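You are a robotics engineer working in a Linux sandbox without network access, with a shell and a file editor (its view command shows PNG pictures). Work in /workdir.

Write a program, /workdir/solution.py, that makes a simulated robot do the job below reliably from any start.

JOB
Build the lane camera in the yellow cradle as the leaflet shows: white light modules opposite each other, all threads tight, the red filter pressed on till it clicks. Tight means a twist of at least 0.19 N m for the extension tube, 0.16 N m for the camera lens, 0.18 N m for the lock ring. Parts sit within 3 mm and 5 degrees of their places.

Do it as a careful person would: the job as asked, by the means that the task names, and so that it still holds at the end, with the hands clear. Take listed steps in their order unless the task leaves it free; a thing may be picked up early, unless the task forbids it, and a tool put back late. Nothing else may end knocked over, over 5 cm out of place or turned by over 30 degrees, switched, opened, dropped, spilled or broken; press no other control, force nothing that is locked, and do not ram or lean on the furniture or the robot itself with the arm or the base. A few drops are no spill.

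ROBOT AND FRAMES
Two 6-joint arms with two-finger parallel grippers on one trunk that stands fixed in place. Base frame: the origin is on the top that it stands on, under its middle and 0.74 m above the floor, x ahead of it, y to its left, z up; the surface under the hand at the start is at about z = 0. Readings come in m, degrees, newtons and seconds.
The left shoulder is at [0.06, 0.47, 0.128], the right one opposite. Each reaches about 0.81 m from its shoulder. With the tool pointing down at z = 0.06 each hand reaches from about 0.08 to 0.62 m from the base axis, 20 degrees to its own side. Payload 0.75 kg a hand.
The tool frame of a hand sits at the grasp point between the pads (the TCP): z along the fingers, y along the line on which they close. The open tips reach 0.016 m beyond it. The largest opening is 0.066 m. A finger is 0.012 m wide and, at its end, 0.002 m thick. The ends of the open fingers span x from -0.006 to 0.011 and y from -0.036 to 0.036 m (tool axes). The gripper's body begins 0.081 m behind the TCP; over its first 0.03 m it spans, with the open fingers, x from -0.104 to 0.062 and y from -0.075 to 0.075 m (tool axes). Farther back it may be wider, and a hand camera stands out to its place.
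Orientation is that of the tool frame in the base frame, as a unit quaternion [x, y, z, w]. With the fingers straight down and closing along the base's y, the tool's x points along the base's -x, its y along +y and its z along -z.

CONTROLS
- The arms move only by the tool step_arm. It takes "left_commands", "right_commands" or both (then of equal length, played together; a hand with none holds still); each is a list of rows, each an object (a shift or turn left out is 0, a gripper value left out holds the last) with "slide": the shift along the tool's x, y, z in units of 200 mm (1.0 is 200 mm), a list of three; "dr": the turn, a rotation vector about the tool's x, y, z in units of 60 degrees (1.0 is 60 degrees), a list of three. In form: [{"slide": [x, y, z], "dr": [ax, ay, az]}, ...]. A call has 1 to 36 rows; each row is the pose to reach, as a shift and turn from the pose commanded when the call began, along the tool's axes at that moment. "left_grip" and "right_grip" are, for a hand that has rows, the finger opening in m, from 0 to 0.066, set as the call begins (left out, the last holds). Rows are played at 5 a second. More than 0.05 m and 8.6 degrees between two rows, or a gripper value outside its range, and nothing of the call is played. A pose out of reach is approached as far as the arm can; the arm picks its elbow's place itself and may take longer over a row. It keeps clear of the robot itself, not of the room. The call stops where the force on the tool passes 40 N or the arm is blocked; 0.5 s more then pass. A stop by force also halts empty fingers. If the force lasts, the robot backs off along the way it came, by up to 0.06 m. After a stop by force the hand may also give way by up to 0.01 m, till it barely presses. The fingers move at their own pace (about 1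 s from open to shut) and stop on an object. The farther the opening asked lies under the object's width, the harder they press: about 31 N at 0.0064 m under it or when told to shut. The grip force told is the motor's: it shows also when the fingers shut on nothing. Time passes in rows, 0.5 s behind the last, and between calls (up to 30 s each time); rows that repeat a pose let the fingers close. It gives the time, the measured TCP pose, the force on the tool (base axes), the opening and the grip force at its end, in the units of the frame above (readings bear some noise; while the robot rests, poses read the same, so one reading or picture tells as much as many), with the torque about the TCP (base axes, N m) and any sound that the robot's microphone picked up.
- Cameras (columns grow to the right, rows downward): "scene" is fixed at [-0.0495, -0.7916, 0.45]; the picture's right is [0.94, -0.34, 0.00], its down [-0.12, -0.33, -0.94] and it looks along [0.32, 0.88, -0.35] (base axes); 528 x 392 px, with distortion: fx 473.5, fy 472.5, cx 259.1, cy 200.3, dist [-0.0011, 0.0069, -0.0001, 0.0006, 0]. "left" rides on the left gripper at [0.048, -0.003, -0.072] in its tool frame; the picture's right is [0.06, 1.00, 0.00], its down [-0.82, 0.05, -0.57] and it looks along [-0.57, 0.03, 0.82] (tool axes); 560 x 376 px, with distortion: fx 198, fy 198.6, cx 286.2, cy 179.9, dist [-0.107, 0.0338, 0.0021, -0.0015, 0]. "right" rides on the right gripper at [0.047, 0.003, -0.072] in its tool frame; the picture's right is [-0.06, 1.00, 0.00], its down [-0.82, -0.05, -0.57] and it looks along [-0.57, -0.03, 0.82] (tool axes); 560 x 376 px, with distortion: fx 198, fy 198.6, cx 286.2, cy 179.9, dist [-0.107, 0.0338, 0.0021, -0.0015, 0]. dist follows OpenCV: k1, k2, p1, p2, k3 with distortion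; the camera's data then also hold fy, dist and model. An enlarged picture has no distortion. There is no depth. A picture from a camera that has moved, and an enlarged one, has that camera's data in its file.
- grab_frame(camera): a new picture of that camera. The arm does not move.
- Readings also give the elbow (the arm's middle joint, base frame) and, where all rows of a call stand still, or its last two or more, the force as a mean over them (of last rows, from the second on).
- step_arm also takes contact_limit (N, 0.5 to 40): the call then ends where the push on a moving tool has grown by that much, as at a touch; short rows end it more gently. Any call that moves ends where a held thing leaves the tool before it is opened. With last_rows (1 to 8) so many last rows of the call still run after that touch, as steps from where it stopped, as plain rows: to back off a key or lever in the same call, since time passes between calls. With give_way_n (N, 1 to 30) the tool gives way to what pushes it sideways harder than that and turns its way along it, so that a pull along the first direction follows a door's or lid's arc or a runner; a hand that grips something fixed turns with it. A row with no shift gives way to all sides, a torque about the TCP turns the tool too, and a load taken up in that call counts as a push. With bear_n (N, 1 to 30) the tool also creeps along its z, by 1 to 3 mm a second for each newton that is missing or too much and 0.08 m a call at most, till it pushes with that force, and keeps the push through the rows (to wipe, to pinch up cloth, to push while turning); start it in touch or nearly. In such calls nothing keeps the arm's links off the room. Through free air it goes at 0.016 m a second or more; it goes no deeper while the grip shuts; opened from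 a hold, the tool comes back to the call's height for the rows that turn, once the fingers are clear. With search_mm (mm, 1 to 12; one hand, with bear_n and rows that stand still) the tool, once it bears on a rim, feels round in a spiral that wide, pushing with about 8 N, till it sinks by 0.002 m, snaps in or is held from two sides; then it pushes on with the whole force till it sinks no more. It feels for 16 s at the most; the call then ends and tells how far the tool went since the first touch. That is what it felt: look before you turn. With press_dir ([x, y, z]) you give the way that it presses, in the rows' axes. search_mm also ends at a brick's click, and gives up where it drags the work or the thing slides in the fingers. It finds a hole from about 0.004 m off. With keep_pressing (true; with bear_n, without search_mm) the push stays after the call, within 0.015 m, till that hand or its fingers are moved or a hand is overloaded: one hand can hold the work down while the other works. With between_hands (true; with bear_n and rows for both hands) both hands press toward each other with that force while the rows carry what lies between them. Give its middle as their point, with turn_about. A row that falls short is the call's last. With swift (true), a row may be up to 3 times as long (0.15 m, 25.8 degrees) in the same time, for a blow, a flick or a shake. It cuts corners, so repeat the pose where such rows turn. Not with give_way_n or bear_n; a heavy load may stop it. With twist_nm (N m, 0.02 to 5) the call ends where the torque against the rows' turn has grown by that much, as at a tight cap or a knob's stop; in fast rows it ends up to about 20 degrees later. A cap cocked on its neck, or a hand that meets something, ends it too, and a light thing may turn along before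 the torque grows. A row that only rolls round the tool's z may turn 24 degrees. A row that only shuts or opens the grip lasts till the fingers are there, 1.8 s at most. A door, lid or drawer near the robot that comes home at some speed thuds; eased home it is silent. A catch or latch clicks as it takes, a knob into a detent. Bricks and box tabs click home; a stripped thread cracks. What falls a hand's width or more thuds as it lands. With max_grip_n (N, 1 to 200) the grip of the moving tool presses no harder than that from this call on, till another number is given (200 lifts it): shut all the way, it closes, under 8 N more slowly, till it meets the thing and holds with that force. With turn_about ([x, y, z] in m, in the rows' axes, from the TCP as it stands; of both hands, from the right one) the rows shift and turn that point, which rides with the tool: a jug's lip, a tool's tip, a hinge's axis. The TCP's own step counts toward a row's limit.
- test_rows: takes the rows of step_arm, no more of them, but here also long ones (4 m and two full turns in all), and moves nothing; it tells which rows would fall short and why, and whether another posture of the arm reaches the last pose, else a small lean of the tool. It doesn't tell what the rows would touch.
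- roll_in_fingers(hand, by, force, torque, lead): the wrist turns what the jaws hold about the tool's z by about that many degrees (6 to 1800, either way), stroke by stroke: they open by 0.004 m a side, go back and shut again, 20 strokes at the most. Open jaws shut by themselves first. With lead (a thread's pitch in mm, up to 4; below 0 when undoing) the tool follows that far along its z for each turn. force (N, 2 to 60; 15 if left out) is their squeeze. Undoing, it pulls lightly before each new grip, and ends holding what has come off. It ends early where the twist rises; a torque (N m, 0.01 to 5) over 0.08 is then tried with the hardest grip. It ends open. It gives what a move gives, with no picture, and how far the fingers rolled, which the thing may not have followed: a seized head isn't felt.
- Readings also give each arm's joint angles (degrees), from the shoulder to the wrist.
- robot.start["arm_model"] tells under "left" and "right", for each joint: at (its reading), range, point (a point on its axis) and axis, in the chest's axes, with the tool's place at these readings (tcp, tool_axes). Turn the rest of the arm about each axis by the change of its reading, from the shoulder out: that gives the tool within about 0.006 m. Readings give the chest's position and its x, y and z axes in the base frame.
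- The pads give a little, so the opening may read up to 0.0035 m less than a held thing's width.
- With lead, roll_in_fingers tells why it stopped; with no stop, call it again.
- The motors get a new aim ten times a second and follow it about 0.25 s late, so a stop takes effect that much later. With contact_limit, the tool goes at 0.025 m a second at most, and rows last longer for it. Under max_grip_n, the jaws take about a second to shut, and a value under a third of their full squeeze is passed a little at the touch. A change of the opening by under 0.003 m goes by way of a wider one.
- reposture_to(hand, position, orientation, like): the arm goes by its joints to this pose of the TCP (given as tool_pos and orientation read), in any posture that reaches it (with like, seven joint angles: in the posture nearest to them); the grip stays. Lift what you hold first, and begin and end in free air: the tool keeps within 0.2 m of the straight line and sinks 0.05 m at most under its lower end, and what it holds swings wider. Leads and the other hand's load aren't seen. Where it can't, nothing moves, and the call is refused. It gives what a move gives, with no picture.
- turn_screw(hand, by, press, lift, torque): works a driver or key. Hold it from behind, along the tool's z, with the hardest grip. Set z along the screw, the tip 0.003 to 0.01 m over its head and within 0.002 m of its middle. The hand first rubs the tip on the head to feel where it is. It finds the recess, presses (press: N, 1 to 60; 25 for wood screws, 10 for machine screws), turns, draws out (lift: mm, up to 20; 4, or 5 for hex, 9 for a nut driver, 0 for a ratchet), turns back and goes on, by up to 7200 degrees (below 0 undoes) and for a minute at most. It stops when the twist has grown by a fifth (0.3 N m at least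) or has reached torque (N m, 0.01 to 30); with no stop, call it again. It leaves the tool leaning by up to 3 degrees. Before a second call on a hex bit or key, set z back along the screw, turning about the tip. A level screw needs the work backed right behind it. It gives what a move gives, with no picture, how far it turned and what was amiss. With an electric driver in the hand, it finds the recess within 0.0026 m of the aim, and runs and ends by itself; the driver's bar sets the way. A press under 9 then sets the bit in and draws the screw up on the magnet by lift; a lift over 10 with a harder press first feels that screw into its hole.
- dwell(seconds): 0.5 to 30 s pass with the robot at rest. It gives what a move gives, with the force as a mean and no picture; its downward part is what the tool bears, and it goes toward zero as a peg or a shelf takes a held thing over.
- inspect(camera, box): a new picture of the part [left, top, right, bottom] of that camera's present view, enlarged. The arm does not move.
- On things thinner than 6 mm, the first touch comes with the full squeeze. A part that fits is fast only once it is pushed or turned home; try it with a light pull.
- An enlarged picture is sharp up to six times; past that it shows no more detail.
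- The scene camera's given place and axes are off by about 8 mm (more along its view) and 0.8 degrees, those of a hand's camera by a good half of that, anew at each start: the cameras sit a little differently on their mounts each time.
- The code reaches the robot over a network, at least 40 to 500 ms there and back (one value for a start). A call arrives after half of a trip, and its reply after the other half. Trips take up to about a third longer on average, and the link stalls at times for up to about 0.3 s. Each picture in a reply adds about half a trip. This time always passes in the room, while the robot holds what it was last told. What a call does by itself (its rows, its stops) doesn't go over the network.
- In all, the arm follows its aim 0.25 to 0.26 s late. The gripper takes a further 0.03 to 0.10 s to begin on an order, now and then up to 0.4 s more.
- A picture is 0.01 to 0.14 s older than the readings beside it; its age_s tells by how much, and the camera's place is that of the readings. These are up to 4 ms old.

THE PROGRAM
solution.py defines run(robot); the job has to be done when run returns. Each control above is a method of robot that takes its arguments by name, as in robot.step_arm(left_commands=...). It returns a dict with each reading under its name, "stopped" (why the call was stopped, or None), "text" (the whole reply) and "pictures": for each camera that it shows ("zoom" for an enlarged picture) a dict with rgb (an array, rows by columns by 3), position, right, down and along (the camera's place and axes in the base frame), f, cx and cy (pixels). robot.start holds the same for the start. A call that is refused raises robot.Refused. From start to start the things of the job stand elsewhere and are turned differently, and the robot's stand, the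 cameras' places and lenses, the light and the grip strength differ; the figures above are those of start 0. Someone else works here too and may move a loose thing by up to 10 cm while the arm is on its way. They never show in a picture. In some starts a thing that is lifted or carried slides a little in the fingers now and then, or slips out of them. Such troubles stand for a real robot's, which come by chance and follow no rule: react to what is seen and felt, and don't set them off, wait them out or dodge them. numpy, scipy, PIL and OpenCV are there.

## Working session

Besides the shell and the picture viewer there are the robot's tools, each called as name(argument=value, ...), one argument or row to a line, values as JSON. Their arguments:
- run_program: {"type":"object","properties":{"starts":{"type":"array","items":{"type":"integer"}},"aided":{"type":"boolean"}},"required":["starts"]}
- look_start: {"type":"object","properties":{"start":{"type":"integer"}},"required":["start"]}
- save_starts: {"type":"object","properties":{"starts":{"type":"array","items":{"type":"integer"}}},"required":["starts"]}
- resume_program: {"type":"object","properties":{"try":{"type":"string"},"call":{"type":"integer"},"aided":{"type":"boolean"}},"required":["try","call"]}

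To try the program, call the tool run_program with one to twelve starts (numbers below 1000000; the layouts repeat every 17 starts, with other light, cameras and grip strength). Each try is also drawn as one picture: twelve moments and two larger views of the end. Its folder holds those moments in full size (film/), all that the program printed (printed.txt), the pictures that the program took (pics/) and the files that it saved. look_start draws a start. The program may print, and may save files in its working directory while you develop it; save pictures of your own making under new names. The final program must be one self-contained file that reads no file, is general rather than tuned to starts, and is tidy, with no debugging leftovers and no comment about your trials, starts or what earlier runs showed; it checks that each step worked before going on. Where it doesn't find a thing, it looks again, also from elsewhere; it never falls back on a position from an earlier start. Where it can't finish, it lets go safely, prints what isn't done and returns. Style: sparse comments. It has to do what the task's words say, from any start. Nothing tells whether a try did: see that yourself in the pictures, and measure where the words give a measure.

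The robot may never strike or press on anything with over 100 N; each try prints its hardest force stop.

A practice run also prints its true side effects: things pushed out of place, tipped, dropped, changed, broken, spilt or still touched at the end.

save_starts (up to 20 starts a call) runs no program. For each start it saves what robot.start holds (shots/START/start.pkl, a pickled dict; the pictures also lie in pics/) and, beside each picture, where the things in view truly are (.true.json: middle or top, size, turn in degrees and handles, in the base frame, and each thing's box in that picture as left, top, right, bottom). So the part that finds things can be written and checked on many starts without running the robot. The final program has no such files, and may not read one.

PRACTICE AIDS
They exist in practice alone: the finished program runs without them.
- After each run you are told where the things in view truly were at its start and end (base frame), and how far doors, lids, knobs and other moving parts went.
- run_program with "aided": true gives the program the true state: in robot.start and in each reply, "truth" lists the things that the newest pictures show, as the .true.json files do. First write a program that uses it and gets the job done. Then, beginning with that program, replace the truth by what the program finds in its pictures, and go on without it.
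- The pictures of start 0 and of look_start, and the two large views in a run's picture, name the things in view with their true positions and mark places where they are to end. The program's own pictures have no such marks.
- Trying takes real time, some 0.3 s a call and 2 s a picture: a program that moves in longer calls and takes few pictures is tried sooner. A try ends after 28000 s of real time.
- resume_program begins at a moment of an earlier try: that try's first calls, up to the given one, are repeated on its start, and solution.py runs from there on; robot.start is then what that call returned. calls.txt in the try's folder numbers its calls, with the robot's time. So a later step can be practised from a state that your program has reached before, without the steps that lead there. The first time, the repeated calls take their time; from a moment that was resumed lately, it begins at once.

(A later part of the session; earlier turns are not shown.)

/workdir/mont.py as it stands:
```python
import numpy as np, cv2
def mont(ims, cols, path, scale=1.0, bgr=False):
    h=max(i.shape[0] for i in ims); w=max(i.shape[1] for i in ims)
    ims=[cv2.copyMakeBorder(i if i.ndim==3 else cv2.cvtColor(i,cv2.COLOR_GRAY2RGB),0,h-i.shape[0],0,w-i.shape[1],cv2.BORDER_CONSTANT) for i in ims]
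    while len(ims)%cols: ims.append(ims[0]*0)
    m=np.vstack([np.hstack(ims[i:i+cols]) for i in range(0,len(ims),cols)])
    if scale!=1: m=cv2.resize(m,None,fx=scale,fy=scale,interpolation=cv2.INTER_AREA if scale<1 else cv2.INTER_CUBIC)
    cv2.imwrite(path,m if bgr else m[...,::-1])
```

run_program(
  starts=[267,268,269,270,271,272,273,274,275,276,277,278],
  aided=false,
)

```text
start 267: the program ran to its end; ended at 1432 s after 813 calls; force stops 0; side effects: none; picture: runs/028_start267/film.png
truly, at the start (base frame, m): camera body middle [0.161, 0.093, 0.026], turned 1.0 degrees; ring light housing middle [0.14, -0.034, 0.014], turned 122.0 degrees; white light module middle [0.491, -0.307, 0.011], turned -44.0 degrees; red light module middle [0.276, -0.174, 0.011], turned -154.0 degrees; red light module middle [0.429, -0.21, 0.011], turned -29.0 degrees; white light module middle [0.437, -0.372, 0.011], turned -60.0 degrees; red light module middle [0.291, -0.111, 0.011], turned 56.0 degrees; red light module middle [0.203, -0.198, 0.011], turned 67.0 degrees; window cover middle [0.391, -0.098, 0.008], turned 91.0 degrees; extension tube middle [0.076, 0.128, 0.012], turned 91.0 degrees; camera lens middle [0.367, 0.154, 0.044], turned -55.0 degrees; lock ring middle [0.304, 0.402, 0.007], turned 85.0 degrees; red filter middle [0.28, -0.064, 0.009], turned -6.0 degrees; optics holder middle [0.32, 0.28, 0.005], turned -90.0 degrees; module holder middle [0.3, -0.26, 0.005], turned -90.0 degrees; leaflet middle [0.589, 0.058, 0.133], turned -93.0 degrees
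truly, at the end (base frame, m): camera body middle [0.31, 0.03, 0.034], turned 0.0 degrees; ring light housing middle [0.31, 0.03, 0.118], turned 66.0 degrees; white light module middle [0.295, -0.006, 0.119], turned 9.0 degrees; red light module middle [0.272, 0.026, 0.119], turned 154.0 degrees; red light module middle [0.288, 0.061, 0.119], turned 85.0 degrees; white light module middle [0.326, 0.064, 0.119], turned 130.0 degrees; red light module middle [0.348, 0.033, 0.119], turned 172.0 degrees; red light module middle [0.332, -0.001, 0.119], turned 133.0 degrees; window cover middle [0.31, 0.03, 0.14], turned 124.0 degrees; extension tube middle [0.31, 0.03, 0.067], turned 111.0 degrees; camera lens middle [0.31, 0.03, 0.117], turned -65.0 degrees; lock ring middle [0.31, 0.03, 0.154], turned -169.0 degrees; red filter middle [0.31, 0.03, 0.165], turned 40.0 degrees; steel nest pin middle [0.246, -0.436, 0.041], turned -90.0 degrees; steel nest pin middle [0.3, -0.436, 0.041], turned -90.0 degrees; steel nest pin middle [0.3, -0.49, 0.041], turned -90.0 degrees
Trying again: the ring light housing is not where it was
Trying again: the white light module has slipped in the fingers
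Trying again: the window cover has slipped in the fingers
Trying again: the window cover has slipped in the fingers
The camera is built.

start 268: the program ran to its end; ended at 1008 s after 630 calls; force stops 0; side effects: none; picture: runs/028_start268/film.png
truly, at the start (base frame, m): camera body middle [0.101, -0.139, 0.026], turned 82.0 degrees; ring light housing middle [0.134, -0.029, 0.014], turned 174.0 degrees; white light module middle [0.359, -0.352, 0.011], turned -57.0 degrees; red light module middle [0.387, -0.299, 0.011], turned 98.0 degrees; red light module middle [0.028, -0.173, 0.011], turned 8.0 degrees; white light module middle [0.21, -0.155, 0.011], turned -110.0 degrees; red light module middle [0.154, -0.248, 0.011], turned 64.0 degrees; red light module middle [0.21, -0.196, 0.011], turned -104.0 degrees; window cover middle [0.357, -0.177, 0.008], turned 105.0 degrees; extension tube middle [0.257, 0.349, 0.012], turned 32.0 degrees; camera lens middle [0.385, 0.135, 0.044], turned 99.0 degrees; lock ring middle [0.364, 0.042, 0.007], turned -30.0 degrees; red filter middle [0.265, 0.124, 0.009], turned -118.0 degrees; leaflet middle [0.55, -0.035, 0.133], turned -90.0 degrees; optics holder middle [0.27, 0.23, 0.005], turned -90.0 degrees; module holder middle [0.25, -0.31, 0.005], turned -90.0 degrees
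truly, at the end (base frame, m): camera body middle [0.26, -0.02, 0.034], turned 90.0 degrees; ring light housing middle [0.26, -0.02, 0.118], turned 113.0 degrees; white light module middle [0.237, -0.051, 0.119], turned -21.0 degrees; red light module middle [0.245, 0.015, 0.119], turned 147.0 degrees; red light module middle [0.275, -0.056, 0.119], turned 15.0 degrees; white light module middle [0.283, 0.011, 0.119], turned -178.0 degrees; red light module middle [0.222, -0.016, 0.119], turned -1.0 degrees; red light module middle [0.298, -0.025, 0.119], turned -140.0 degrees; window cover middle [0.26, -0.02, 0.14], turned 139.0 degrees; extension tube middle [0.26, -0.02, 0.067], turned 23.0 degrees; camera lens middle [0.26, -0.02, 0.117], turned 104.0 degrees; lock ring middle [0.26, -0.02, 0.154], turned 169.0 degrees; red filter middle [0.26, -0.02, 0.165], turned -179.0 degrees; steel nest pin middle [0.25, -0.486, 0.041], turned -90.0 degrees; steel nest pin middle [0.196, -0.486, 0.041], turned -90.0 degrees; brass datum pin middle [0.304, -0.486, 0.041], turned -90.0 degrees
Trying again: the camera lens has slipped in the fingers
Trying again: the window cover has slipped in the fingers
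The camera is built.

start 269: the program ran to its end; ended at 1032 s after 659 calls; force stops 0; side effects: none; picture: runs/028_start269/film.png
truly, at the start (base frame, m): camera body middle [0.111, 0.001, 0.026], turned 35.0 degrees; ring light housing middle [0.229, -0.152, 0.014], turned -100.0 degrees; white light module middle [0.248, 0.001, 0.011], turned -89.0 degrees; red light module middle [0.394, -0.392, 0.011], turned -146.0 degrees; red light module middle [0.419, 0.078, 0.011], turned 78.0 degrees; white light module middle [0.202, 0.071, 0.011], turned 105.0 degrees; red light module middle [0.081, -0.269, 0.011], turned 175.0 degrees; red light module middle [0.324, -0.417, 0.011], turned -62.0 degrees; window cover middle [0.37, -0.174, 0.008], turned 97.0 degrees; extension tube middle [0.109, 0.161, 0.012], turned -53.0 degrees; camera lens middle [0.495, 0.226, 0.02], turned -117.0 degrees; lock ring middle [0.277, 0.092, 0.007], turned -162.0 degrees; red filter middle [0.59, 0.19, 0.009], turned 8.0 degrees; optics holder middle [0.283, 0.229, 0.005], turned -58.0 degrees; module holder middle [0.3, -0.31, 0.005], turned -90.0 degrees; leaflet middle [0.561, -0.102, 0.133], turned -90.0 degrees
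truly, at the end (base frame, m): camera body middle [0.31, -0.02, 0.034], turned 90.0 degrees; ring light housing middle [0.31, -0.02, 0.118], turned -102.0 degrees; white light module middle [0.302, -0.057, 0.119], turned -160.0 degrees; red light module middle [0.339, -0.045, 0.119], turned -24.0 degrees; red light module middle [0.282, 0.006, 0.119], turned -144.0 degrees; white light module middle [0.318, 0.017, 0.119], turned 94.0 degrees; red light module middle [0.273, -0.031, 0.119], turned 103.0 degrees; red light module middle [0.347, -0.008, 0.119], turned -88.0 degrees; window cover middle [0.309, -0.02, 0.14], turned 110.0 degrees; extension tube middle [0.31, -0.02, 0.067], turned -32.0 degrees; camera lens middle [0.31, -0.02, 0.117], turned 128.0 degrees; lock ring middle [0.31, -0.02, 0.154], turned 170.0 degrees; red filter middle [0.31, -0.02, 0.165], turned -66.0 degrees; steel nest pin middle [0.246, -0.486, 0.041], turned -90.0 degrees; steel nest pin middle [0.3, -0.486, 0.041], turned -90.0 degrees; brass datum pin middle [0.354, -0.486, 0.041], turned -90.0 degrees
Trying again: the camera body is not where it was
The camera is built.

start 270: the program ran to its end; ended at 1472 s after 813 calls; force stops 0; side effects: none; picture: runs/028_start270/film.png
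truly, at the start (base frame, m): camera body middle [0.2, -0.033, 0.026], turned 72.0 degrees; ring light housing middle [0.146, -0.152, 0.014], turned 10.0 degrees; red light module middle [0.201, 0.046, 0.011], turned -79.0 degrees; red light module middle [0.196, -0.327, 0.011], turned -31.0 degrees; white light module middle [0.497, -0.212, 0.011], turned -88.0 degrees; red light module middle [0.24, -0.129, 0.011], turned 74.0 degrees; red light module middle [0.422, -0.397, 0.011], turned 17.0 degrees; window cover middle [0.387, -0.108, 0.008], turned -64.0 degrees; extension tube middle [0.112, 0.197, 0.012], turned 60.0 degrees; camera lens middle [0.437, 0.197, 0.02], turned -116.0 degrees; lock ring middle [0.286, 0.171, 0.007], turned -122.0 degrees; red filter middle [0.37, 0.196, 0.009], turned 61.0 degrees; optics holder middle [0.334, 0.316, 0.005], turned -79.0 degrees; module holder middle [0.3, -0.26, 0.005], turned -90.0 degrees; leaflet middle [0.585, 0.066, 0.133], turned -87.0 degrees; brass datum pin middle [0.354, -0.436, 0.041], turned -90.0 degrees
truly, at the end (base frame, m): camera body middle [0.31, 0.03, 0.034], turned 89.0 degrees; ring light housing middle [0.146, -0.152, 0.014], turned 10.0 degrees; white light module middle [0.121, -0.282, 0.011], turned 42.0 degrees; red light module middle [0.201, 0.046, 0.011], turned -79.0 degrees; red light module middle [0.196, -0.327, 0.011], turned -31.0 degrees; white light module middle [0.497, -0.212, 0.011], turned -88.0 degrees; red light module middle [0.24, -0.129, 0.011], turned 74.0 degrees; red light module middle [0.422, -0.397, 0.011], turned 17.0 degrees; window cover middle [0.387, -0.108, 0.008], turned -64.0 degrees; extension tube middle [0.31, 0.03, 0.067], turned -160.0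 degrees; camera lens middle [-0.055, 0.105, 0.02], turned 71.0 degrees; lock ring middle [0.286, 0.171, 0.007], turned -122.0 degrees; red filter middle [0.37, 0.196, 0.009], turned 61.0 degrees; steel nest pin middle [0.246, -0.436, 0.041], turned -90.0 degrees; steel nest pin middle [0.3, -0.436, 0.041], turned -90.0 degrees; steel nest pin middle [0.3, -0.49, 0.041], turned -90.0 degrees
Trying again: the extension tube has slipped in the fingers
Trying again: the camera lens has shifted in the fingers
Trying again: the camera lens has slipped in the fingers
Trying again: no camera lens is to be seen
Trying again: no camera lens is to be seen
Trying again: no camera lens is to be seen
Trying again: no camera lens is to be seen
Trying again: no camera lens is to be seen
Trying again: no camera lens is to be seen
Trying again: no camera lens is to be seen
Trying again: no camera lens is to be seen
Giving up: repeated tries have failed. Not fitted: camera lens, ring light housing, white light module, white light module, red light module, red light module, red light module, red light module, window cover, lock ring, red filter

start 271: the program ran to its end; ended at 1090 s after 691 calls; force stops 0; side effects: none; picture: runs/028_start271/film.png
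truly, at the start (base frame, m): camera body middle [0.14, -0.074, 0.026], turned -173.0 degrees; ring light housing middle [0.255, -0.118, 0.014], turned -93.0 degrees; white light module middle [0.42, -0.371, 0.011], turned 54.0 degrees; red light module middle [0.268, -0.364, 0.011], turned 70.0 degrees; red light module middle [0.444, -0.209, 0.011], turned 3.0 degrees; red light module middle [0.15, -0.143, 0.011], turned -94.0 degrees; red light module middle [0.502, -0.214, 0.011], turned 91.0 degrees; window cover middle [0.391, -0.099, 0.008], turned -102.0 degrees; extension tube middle [0.189, 0.041, 0.012], turned 107.0 degrees; camera lens middle [0.45, 0.313, 0.019], turned 102.0 degrees; lock ring middle [0.417, 0.027, 0.007], turned -84.0 degrees; red filter middle [0.233, 0.199, 0.009], turned 138.0 degrees; leaflet middle [0.58, 0.093, 0.133], turned -90.0 degrees; module holder middle [0.3, -0.26, 0.005], turned -90.0 degrees; steel nest pin middle [0.3, -0.436, 0.041], turned -90.0 degrees; steel nest pin middle [0.246, -0.436, 0.041], turned -90.0 degrees
truly, at the end (base frame, m): camera body middle [0.31, 0.03, 0.034], turned 180.0 degrees; ring light housing middle [0.309, 0.03, 0.118], turned -48.0 degrees; white light module middle [0.321, 0.067, 0.119], turned 7.0 degrees; red light module middle [0.284, 0.059, 0.119], turned -24.0 degrees; red light module middle [0.335, 0.002, 0.119], turned 119.0 degrees; white light module middle [0.298, -0.006, 0.119], turned -114.0 degrees; red light module middle [0.272, 0.022, 0.119], turned -155.0 degrees; red light module middle [0.347, 0.038, 0.119], turned -122.0 degrees; window cover middle [0.309, 0.029, 0.14], turned -45.0 degrees; extension tube middle [0.31, 0.03, 0.067], turned 128.0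 degrees; camera lens middle [0.31, 0.03, 0.117], turned -129.0 degrees; lock ring middle [0.31, 0.03, 0.154], turned -112.0 degrees; red filter middle [0.31, 0.03, 0.165], turned 108.0 degrees; steel nest pin middle [0.246, -0.436, 0.041], turned -90.0 degrees; steel nest pin middle [0.3, -0.436, 0.041], turned -90.0 degrees; optics holder middle [0.234, 0.308, 0.005], turned -76.0 degrees
Trying again: the white light module is not where it was
The camera is built.

start 272: the program ran to its end; ended at 1052 s after 660 calls; force stops 0; side effects: none; picture: runs/028_start272/film.png
truly, at the start (base frame, m): camera body middle [0.483, 0.348, 0.026], turned 133.0 degrees; ring light housing middle [0.165, 0.059, 0.014], turned 48.0 degrees; white light module middle [0.241, -0.155, 0.011], turned 133.0 degrees; red light module middle [0.349, -0.285, 0.015], turned 12.0 degrees; red light module middle [0.495, -0.248, 0.011], turned -52.0 degrees; white light module middle [0.427, -0.252, 0.011], turned 177.0 degrees; red light module middle [0.145, -0.22, 0.011], turned 122.0 degrees; red light module middle [0.466, -0.293, 0.011], turned -37.0 degrees; window cover middle [0.364, -0.118, 0.008], turned -109.0 degrees; extension tube middle [0.276, 0.398, 0.012], turned -90.0 degrees; camera lens middle [0.414, 0.133, 0.044], turned 90.0 degrees; lock ring middle [0.139, 0.306, 0.007], turned -162.0 degrees; red filter middle [0.368, 0.388, 0.009], turned -73.0 degrees; optics holder middle [0.32, 0.28, 0.005], turned -90.0 degrees; leaflet middle [0.584, 0.04, 0.133], turned -91.0 degrees; module holder middle [0.3, -0.26, 0.005], turned -90.0 degrees
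truly, at the end (base frame, m): camera body middle [0.31, 0.03, 0.034], turned -1.0 degrees; ring light housing middle [0.31, 0.03, 0.118], turned 60.0 degrees; white light module middle [0.291, -0.004, 0.119], turned 131.0 degrees; red light module middle [0.349, 0.029, 0.119], turned 75.0 degrees; red light module middle [0.291, 0.063, 0.119], turned 37.0 degrees; white light module middle [0.33, 0.062, 0.119], turned -80.0 degrees; red light module middle [0.329, -0.004, 0.119], turned 167.0 degrees; red light module middle [0.272, 0.03, 0.119], turned -64.0 degrees; window cover middle [0.31, 0.03, 0.14], turned -20.0 degrees; extension tube middle [0.31, 0.03, 0.067], turned -130.0 degrees; camera lens middle [0.31, 0.03, 0.117], turned 95.0 degrees; lock ring middle [0.31, 0.03, 0.154], turned 174.0 degrees; red filter middle [0.31, 0.03, 0.165], turned -133.0 degrees; steel nest pin middle [0.246, -0.436, 0.041], turned -90.0 degrees; steel nest pin middle [0.3, -0.436, 0.041], turned -90.0 degrees; steel nest pin middle [0.3, -0.49, 0.041], turned -90.0 degrees
The camera is built.

start 273: the program ran to its end; ended at 997 s after 595 calls; force stops 0; side effects: none; picture: runs/028_start273/film.png
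truly, at the start (base frame, m): camera body middle [0.203, 0.154, 0.026], turned -50.0 degrees; ring light housing middle [0.091, -0.152, 0.014], turned 83.0 degrees; white light module middle [0.156, -0.344, 0.011], turned 74.0 degrees; red light module middle [0.105, -0.28, 0.011], turned -26.0 degrees; red light module middle [0.174, 0.033, 0.011], turned -110.0 degrees; white light module middle [0.214, -0.065, 0.011], turned 61.0 degrees; red light module middle [0.438, -0.273, 0.011], turned 133.0 degrees; red light module middle [0.378, -0.223, 0.011], turned 132.0 degrees; window cover middle [0.337, -0.109, 0.008], turned -94.0 degrees; extension tube middle [0.378, 0.042, 0.012], turned -160.0 degrees; camera lens middle [0.383, 0.175, 0.044], turned -66.0 degrees; lock ring middle [0.131, -0.024, 0.007], turned -2.0 degrees; red filter middle [0.099, 0.184, 0.009], turned -152.0 degrees; leaflet middle [0.543, 0.027, 0.133], turned -92.0 degrees; module holder middle [0.25, -0.26, 0.005], turned -90.0 degrees; optics holder middle [0.27, 0.28, 0.005], turned -90.0 degrees
truly, at the end (base frame, m): camera body middle [0.26, 0.03, 0.034], turned -91.0 degrees; ring light housing middle [0.259, 0.03, 0.118], turned -85.0 degrees; white light module middle [0.263, -0.008, 0.119], turned 125.0 degrees; red light module middle [0.291, 0.052, 0.119], turned -126.0 degrees; red light module middle [0.225, 0.046, 0.119], turned -60.0 degrees; white light module middle [0.256, 0.068, 0.119], turned 65.0 degrees; red light module middle [0.228, 0.007, 0.119], turned 153.0 degrees; red light module middle [0.294, 0.014, 0.119], turned 46.0 degrees; window cover middle [0.26, 0.03, 0.14], turned -156.0 degrees; extension tube middle [0.26, 0.03, 0.067], turned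 -154.0 degrees; camera lens middle [0.26, 0.03, 0.117], turned -62.0 degrees; lock ring middle [0.26, 0.03, 0.154], turned 75.0 degrees; red filter middle [0.26, 0.03, 0.165], turned -121.0 degrees; steel nest pin middle [0.25, -0.436, 0.041], turned -90.0 degrees; steel nest pin middle [0.196, -0.436, 0.041], turned -90.0 degrees; brass datum pin middle [0.304, -0.436, 0.041], turned -90.0 degrees
The camera is built.

start 274: the program ran to its end; ended at 1216 s after 667 calls; force stops 0; side effects: none; picture: runs/028_start274/film.png
truly, at the start (base frame, m): camera body middle [0.201, 0.118, 0.026], turned 95.0 degrees; ring light housing middle [0.201, -0.062, 0.014], turned -91.0 degrees; white light module middle [0.572, -0.168, 0.011], turned 53.0 degrees; red light module middle [0.06, -0.067, 0.011], turned -35.0 degrees; white light module middle [0.434, -0.141, 0.011], turned 124.0 degrees; red light module middle [0.189, -0.192, 0.011], turned 122.0 degrees; red light module middle [0.135, -0.25, 0.011], turned -17.0 degrees; window cover middle [0.399, -0.016, 0.008], turned -139.0 degrees; extension tube middle [0.251, 0.053, 0.013], turned -164.0 degrees; camera lens middle [0.38, 0.166, 0.044], turned -27.0 degrees; lock ring middle [0.274, 0.248, 0.007], turned -83.0 degrees; red filter middle [0.16, 0.329, 0.009], turned 22.0 degrees; optics holder middle [0.32, 0.33, 0.005], turned -90.0 degrees; module holder middle [0.3, -0.21, 0.005], turned -90.0 degrees; leaflet middle [0.59, 0.158, 0.133], turned -90.0 degrees; brass datum pin middle [0.354, -0.386, 0.041], turned -90.0 degrees
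truly, at the end (base frame, m): camera body middle [0.31, 0.08, 0.034], turned 90.0 degrees; ring light housing middle [0.31, 0.081, 0.118], turned -76.0 degrees; white light module middle [0.32, 0.044, 0.119], turned 97.0 degrees; red light module middle [0.273, 0.091, 0.119], turned -6.0 degrees; red light module middle [0.337, 0.107, 0.119], turned -97.0 degrees; white light module middle [0.301, 0.118, 0.119], turned 154.0 degrees; red light module middle [0.347, 0.071, 0.119], turned -163.0 degrees; red light module middle [0.283, 0.054, 0.119], turned -79.0 degrees; window cover middle [0.311, 0.08, 0.14], turned -20.0 degrees; camera lens middle [0.31, 0.08, 0.117], turned -6.0 degrees; lock ring middle [0.31, 0.08, 0.154], turned -123.0 degrees; red filter middle [0.31, 0.08, 0.165], turned -23.0 degrees; steel nest pin middle [0.246, -0.386, 0.041], turned -90.0 degrees; steel nest pin middle [0.3, -0.44, 0.041], turned -90.0 degrees; steel nest pin middle [0.3, -0.386, 0.041], turned -90.0 degrees; steel nest pin middle [0.246, -0.494, 0.041], turned -90.0 degrees
The camera is built.

start 275: the program ran to its end; ended at 1069 s after 646 calls; force stops 0; side effects: none; picture: runs/028_start275/film.png
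truly, at the start (base frame, m): camera body middle [0.258, 0.193, 0.026], turned 5.0 degrees; ring light housing middle [0.197, -0.05, 0.014], turned -92.0 degrees; white light module middle [0.132, -0.221, 0.011], turned 133.0 degrees; red light module middle [0.081, 0.056, 0.011], turned 91.0 degrees; red light module middle [0.403, -0.167, 0.011], turned 83.0 degrees; white light module middle [0.095, -0.09, 0.011], turned -47.0 degrees; red light module middle [0.12, 0.057, 0.011], turned 165.0 degrees; red light module middle [0.375, 0.089, 0.011], turned 147.0 degrees; window cover middle [0.335, -0.068, 0.008], turned -87.0 degrees; extension tube middle [0.148, 0.158, 0.012], turned -98.0 degrees; camera lens middle [0.242, 0.372, 0.024], turned -141.0 degrees; red filter middle [0.264, 0.262, 0.009], turned -169.0 degrees; steel nest pin middle [0.304, -0.494, 0.041], turned -90.0 degrees; brass datum pin middle [0.304, -0.386, 0.041], turned -90.0 degrees; steel nest pin middle [0.25, -0.494, 0.041], turned -90.0 degrees; steel nest pin middle [0.25, -0.44, 0.041], turned -90.0 degrees
truly, at the end (base frame, m): camera body middle [0.26, 0.08, 0.034], turned -1.0 degrees; ring light housing middle [0.26, 0.08, 0.118], turned -80.0 degrees; white light module middle [0.253, 0.118, 0.119], turned 148.0 degrees; red light module middle [0.289, 0.105, 0.119], turned 75.0 degrees; red light module middle [0.23, 0.056, 0.119], turned -42.0 degrees; white light module middle [0.266, 0.042, 0.119], turned -51.0 degrees; red light module middle [0.295, 0.067, 0.119], turned -21.0 degrees; red light module middle [0.224, 0.093, 0.119], turned 172.0 degrees; window cover middle [0.26, 0.08, 0.14], turned -38.0 degrees; extension tube middle [0.26, 0.08, 0.067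], turned -62.0 degrees; camera lens middle [0.26, 0.08, 0.117], turned -70.0 degrees; lock ring middle [0.26, 0.08, 0.154], turned 147.0 degrees; red filter middle [0.26, 0.08, 0.165], turned -169.0 degrees; steel nest pin middle [0.196, -0.386, 0.041], turned -90.0 degrees; steel nest pin middle [0.25, -0.386, 0.041], turned -90.0 degrees; brass datum pin middle [0.304, -0.386, 0.041], turned -90.0 degrees
Trying again: the white light module has slipped in the fingers
The camera is built.

start 276: the program ran to its end; ended at 1069 s after 704 calls; force stops 0; side effects: none; picture: runs/028_start276/film.png
truly, at the start (base frame, m): camera body middle [0.113, 0.184, 0.026], turned 17.0 degrees; ring light housing middle [0.166, -0.075, 0.014], turned -179.0 degrees; white light module middle [0.422, 0.136, 0.011], turned 81.0 degrees; red light module middle [0.427, -0.063, 0.011], turned -65.0 degrees; white light module middle [0.385, 0.061, 0.011], turned 97.0 degrees; red light module middle [0.399, -0.294, 0.011], turned -141.0 degrees; red light module middle [0.145, -0.165, 0.011], turned 76.0 degrees; window cover middle [0.332, -0.08, 0.008], turned 99.0 degrees; extension tube middle [0.195, 0.107, 0.012], turned -101.0 degrees; camera lens middle [0.226, 0.038, 0.044], turned -82.0 degrees; lock ring middle [0.282, 0.43, 0.007], turned -13.0 degrees; red filter middle [0.566, 0.363, 0.009], turned -48.0 degrees; module holder middle [0.3, -0.21, 0.005], turned -90.0 degrees; leaflet middle [0.573, 0.095, 0.133], turned -96.0 degrees; optics holder middle [0.32, 0.33, 0.005], turned -90.0 degrees; brass datum pin middle [0.354, -0.386, 0.041], turned -90.0 degrees
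truly, at the end (base frame, m): camera body middle [0.31, 0.08, 0.034], turned 0.0 degrees; ring light housing middle [0.309, 0.08, 0.118], turned -168.0 degrees; white light module middle [0.335, 0.051, 0.119], turned 94.0 degrees; red light module middle [0.272, 0.072, 0.119], turned 55.0 degrees; red light module middle [0.321, 0.116, 0.119], turned 152.0 degrees; white light module middle [0.284, 0.108, 0.119], turned 94.0 degrees; red light module middle [0.347, 0.088, 0.119], turned 6.0 degrees; red light module middle [0.297, 0.044, 0.119], turned 43.0 degrees; window cover middle [0.309, 0.08, 0.14], turned 131.0 degrees; extension tube middle [0.31, 0.08, 0.067], turned -81.0 degrees; camera lens middle [0.31, 0.08, 0.117], turned -121.0 degrees; lock ring middle [0.31, 0.08, 0.154], turned -68.0 degrees; red filter middle [0.31, 0.08, 0.165], turned 176.0 degrees; steel nest pin middle [0.246, -0.386, 0.041], turned -90.0 degrees; steel nest pin middle [0.3, -0.44, 0.041], turned -90.0 degrees; steel nest pin middle [0.3, -0.386, 0.041], turned -90.0 degrees
The camera is built.

start 277: the program ran to its end; ended at 1415 s after 931 calls; force stops 0; side effects: none; picture: runs/028_start277/film.png
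truly, at the start (base frame, m): camera body middle [0.385, 0.183, 0.026], turned 22.0 degrees; ring light housing middle [0.142, -0.053, 0.014], turned -91.0 degrees; red light module middle [0.368, -0.243, 0.011], turned -78.0 degrees; red light module middle [0.109, -0.284, 0.011], turned 135.0 degrees; white light module middle [0.335, 0.098, 0.011], turned 40.0 degrees; red light module middle [0.415, -0.273, 0.011], turned 38.0 degrees; red light module middle [0.261, -0.372, 0.011], turned -171.0 degrees; window cover middle [0.339, -0.101, 0.008], turned -86.0 degrees; extension tube middle [0.252, 0.384, 0.012], turned 104.0 degrees; camera lens middle [0.268, 0.154, 0.044], turned -151.0 degrees; lock ring middle [0.096, 0.115, 0.007], turned -22.0 degrees; red filter middle [0.348, 0.013, 0.009], turned 51.0 degrees; leaflet middle [0.539, 0.03, 0.133], turned -90.0 degrees; module holder middle [0.25, -0.26, 0.005], turned -90.0 degrees; optics holder middle [0.27, 0.28, 0.005], turned -90.0 degrees; brass datum pin middle [0.304, -0.436, 0.041], turned -90.0 degrees
truly, at the end (base frame, m): camera body middle [0.26, 0.03, 0.034], turned 0.0 degrees; ring light housing middle [0.26, 0.029, 0.118], turned -72.0 degrees; white light module middle [0.271, -0.007, 0.119], turned 178.0 degrees; red light module middle [0.297, 0.021, 0.119], turned -92.0 degrees; red light module middle [0.223, 0.037, 0.119], turned 50.0 degrees; white light module middle [0.248, 0.066, 0.119], turned 43.0 degrees; red light module middle [0.234, 0.001, 0.119], turned 57.0 degrees; red light module middle [0.285, 0.057, 0.119], turned -17.0 degrees; window cover middle [0.26, 0.03, 0.14], turned 136.0 degrees; extension tube middle [0.26, 0.03, 0.067], turned 80.0 degrees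; camera lens middle [0.26, 0.03, 0.117], turned -146.0 degrees; lock ring middle [0.26, 0.03, 0.154], turned -3.0 degrees; red filter middle [0.26, 0.03, 0.165], turned 65.0 degrees; steel nest pin middle [0.25, -0.436, 0.041], turned -90.0 degrees; steel nest pin middle [0.196, -0.436, 0.041], turned -90.0 degrees; brass datum pin middle [0.304, -0.436, 0.041], turned -90.0 degrees
Trying again: the red light module is not where it was
Trying again: the red light module does not go in
Trying again: the red light module does not go in
The camera is built.

start 278: the program ran to its end; ended at 927 s after 614 calls; force stops 0; side effects: none; picture: runs/028_start278/film.png
truly, at the start (base frame, m): camera body middle [0.215, 0.107, 0.026], turned -89.0 degrees; ring light housing middle [0.112, 0.171, 0.014], turned 6.0 degrees; white light module middle [0.11, 0.055, 0.011], turned -51.0 degrees; red light module middle [0.452, 0.024, 0.011], turned -88.0 degrees; red light module middle [0.122, -0.095, 0.011], turned -124.0 degrees; white light module middle [0.216, 0.167, 0.011], turned 137.0 degrees; red light module middle [0.189, -0.123, 0.011], turned 97.0 degrees; red light module middle [0.268, 0.378, 0.011], turned 55.0 degrees; window cover middle [0.398, 0.122, 0.008], turned 94.0 degrees; extension tube middle [0.393, 0.459, 0.012], turned -108.0 degrees; camera lens middle [0.172, 0.284, 0.044], turned -97.0 degrees; lock ring middle [0.302, 0.173, 0.007], turned -91.0 degrees; red filter middle [0.239, 0.226, 0.009], turned 43.0 degrees; nest base middle [0.31, -0.5, 0.024], turned -90.0 degrees; leaflet middle [0.589, -0.5, 0.133], turned -90.0 degrees; steel nest pin middle [0.354, -0.294, 0.041], turned -90.0 degrees
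truly, at the end (base frame, m): camera body middle [0.31, 0.28, 0.034], turned -1.0 degrees; ring light housing middle [0.31, 0.28, 0.118], turned 46.0 degrees; white light module middle [0.273, 0.289, 0.119], turned -50.0 degrees; red light module middle [0.283, 0.252, 0.119], turned 170.0 degrees; red light module middle [0.299, 0.317, 0.119], turned -109.0 degrees; white light module middle [0.347, 0.271, 0.119], turned -146.0 degrees; red light module middle [0.32, 0.243, 0.119], turned -38.0 degrees; red light module middle [0.336, 0.308, 0.119], turned 130.0 degrees; window cover middle [0.309, 0.28, 0.14], turned 104.0 degrees; extension tube middle [0.31, 0.28, 0.067], turned 167.0 degrees; camera lens middle [0.31, 0.28, 0.117], turned -64.0 degrees; lock ring middle [0.31, 0.28, 0.154], turned -88.0 degrees; red filter middle [0.31, 0.28, 0.165], turned 133.0 degrees; steel nest pin middle [0.246, -0.294, 0.041], turned -90.0 degrees; steel nest pin middle [0.3, -0.294, 0.041], turned -90.0 degrees; nest base middle [0.31, -0.5, 0.024], turned -90.0 degrees
Trying again: the red filter is not where it was
The camera is built.
```

View /workdir/runs/028_start270/film.png

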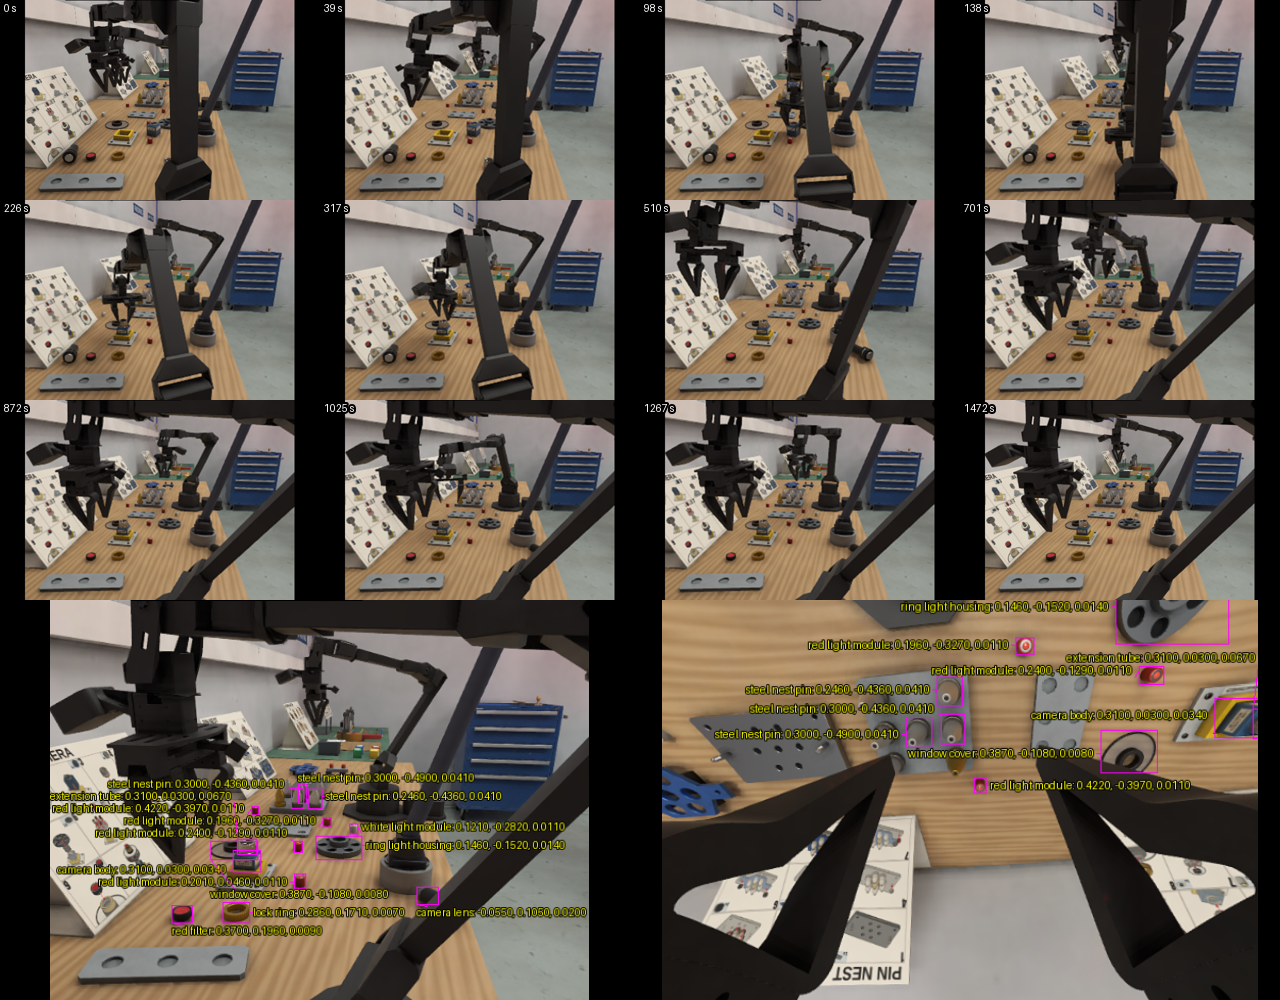

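```bash
cd /workdir && ls runs/028_start270 && cat runs/028_start270/printed.txt && ls runs/028_start270/pics | wc -l && cat mp.py && cut -c1-170 runs/028_start270/calls.txt | sed -n 95,260p
```

```text
calls.txt
film
film.png
pics
printed.txt
solution.py
Trying again: the extension tube has slipped in the fingers
Trying again: the camera lens has shifted in the fingers
Trying again: the camera lens has slipped in the fingers
Trying again: no camera lens is to be seen
Trying again: no camera lens is to be seen
Trying again: no camera lens is to be seen
Trying again: no camera lens is to be seen
Trying again: no camera lens is to be seen
Trying again: no camera lens is to be seen
Trying again: no camera lens is to be seen
Trying again: no camera lens is to be seen
Giving up: repeated tries have failed. Not fitted: camera lens, ring light housing, white light module, white light module, red light module, red light module, red light module, red light module, window cover, lock ring, red filter
844
import cv2,sys,glob
from mont import mont
d=sys.argv[1]; ims=[]
fs=sorted(glob.glob(f'runs/{d}/pics/*.png'))
a,b=int(sys.argv[2]),int(sys.argv[3])
for f in fs:
    n=f.split('/')[-1][:-4]
    if a<=int(n.split('_')[0])<=b and 'scene' not in n:
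        im=cv2.imread(f); im=cv2.resize((255*(im/255.)**.7).astype('uint8'),(560,376)); cv2.putText(im,n,(5,25),0,1,(0,255,255),2); ims.append(im)
c=2 if len(ims)<5 else 3 if len(ims)<10 else 4 if len(ims)<17 else 6
mont(ims,c,'tmp/a.png',min(1,2.6/c),bgr=True)
95 130.2 s inspect
96 131.9 s step_arm
97 131.9 s inspect
98 133.4 s step_arm
99 133.5 s inspect
100 135.0 s step_arm
101 136.6 s step_arm
102 137.9 s step_arm
103 139.1 s step_arm
104 139.2 s inspect
105 141.8 s step_arm
106 143.1 s step_arm
107 144.9 s step_arm
108 146.7 s step_arm
109 146.8 s grab_frame
110 147.2 s inspect
111 147.8 s inspect
112 151.4 s step_arm
113 151.5 s inspect
114 155.8 s step_arm
115 155.9 s inspect
116 158.0 s step_arm
117 161.8 s step_arm
118 161.9 s inspect
119 163.4 s step_arm
120 163.5 s inspect
121 165.0 s step_arm
122 165.1 s inspect
123 166.5 s step_arm
124 167.9 s step_arm
125 169.1 s step_arm
126 169.1 s inspect
127 176.9 s step_arm
128 177.0 s grab_frame
129 177.1 s inspect
130 178.6 s step_arm
131 180.5 s step_arm
132 181.8 s step_arm
133 183.2 s step_arm
134 183.3 s inspect
135 187.7 s step_arm
136 188.8 s step_arm
137 188.9 s inspect
138 192.8 s step_arm
139 192.8 s inspect
140 194.7 s step_arm
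141 200.9 s step_arm
142 201.0 s inspect
143 202.5 s step_arm
144 202.5 s inspect
145 204.0 s step_arm
146 204.1 s inspect
147 205.5 s step_arm
148 206.9 s step_arm
149 208.2 s step_arm
150 209.8 s step_arm
151 211.1 s step_arm
152 211.2 s inspect
153 214.1 s step_arm
154 214.2 s grab_frame
155 214.6 s inspect
156 216.1 s step_arm
157 216.2 s inspect
158 217.8 s step_arm
159 219.2 s step_arm
160 219.3 s inspect
161 220.8 s step_arm
162 222.6 s step_arm
163 222.7 s inspect
164 224.4 s step_arm
165 224.5 s inspect
166 226.3 s step_arm
167 230.2 s step_arm
168 231.6 s step_arm
169 235.0 s step_arm
170 236.3 s step_arm
171 237.7 s step_arm
172 239.7 s step_arm
173 248.2 s step_arm
174 249.6 s step_arm
175 253.0 s step_arm
176 254.6 s step_arm
177 255.9 s step_arm
178 257.9 s step_arm
179 264.9 s step_arm
180 266.2 s step_arm
181 269.6 s step_arm
182 271.2 s step_arm
183 272.7 s step_arm
184 275.2 s step_arm
185 284.6 s step_arm
186 285.9 s step_arm
187 289.3 s step_arm
188 290.9 s step_arm
189 292.3 s step_arm
190 294.7 s step_arm
191 295.8 s step_arm
192 297.0 s step_arm
193 298.7 s step_arm
194 300.0 s step_arm
195 301.6 s step_arm
196 307.1 s step_arm
197 308.4 s step_arm
198 309.8 s step_arm
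199 311.2 s step_arm
200 312.8 s step_arm
201 314.4 s step_arm
202 315.8 s step_arm
203 317.1 s step_arm
204 317.2 s inspect
205 320.8 s step_arm
206 326.5 s step_arm
207 326.6 s inspect
208 328.5 s step_arm
209 328.6 s inspect
210 330.1 s step_arm
211 330.1 s inspect
212 331.7 s step_arm
213 333.0 s step_arm
214 334.4 s step_arm
215 335.8 s step_arm
216 337.6 s step_arm
217 338.7 s step_arm
218 338.8 s inspect
219 343.9 s step_arm
220 344.0 s grab_frame
221 344.3 s inspect
222 346.1 s step_arm
223 347.9 s step_arm
224 349.3 s step_arm
225 351.0 s step_arm
226 351.1 s inspect
227 351.3 s inspect
228 352.5 s step_arm
229 355.9 s step_arm
230 356.0 s inspect
231 357.5 s step_arm
232 357.6 s inspect
233 359.1 s step_arm
234 359.1 s inspect
235 360.6 s step_arm
236 362.2 s step_arm
237 363.4 s step_arm
238 363.4 s inspect
239 363.7 s grab_frame
240 364.2 s inspect
241 364.8 s grab_frame
242 366.9 s step_arm
243 368.2 s step_arm
244 370.6 s step_arm
245 372.4 s step_arm
246 372.5 s grab_frame
247 376.4 s step_arm
248 376.4 s grab_frame
249 380.2 s step_arm
250 380.3 s grab_frame
251 388.3 s step_arm
252 389.7 s step_arm
253 389.8 s grab_frame
254 390.0 s inspect
255 394.4 s step_arm
256 394.5 s grab_frame
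257 396.8 s step_arm
258 396.9 s grab_frame
259 399.4 s step_arm
260 399.5 s grab_frame
```

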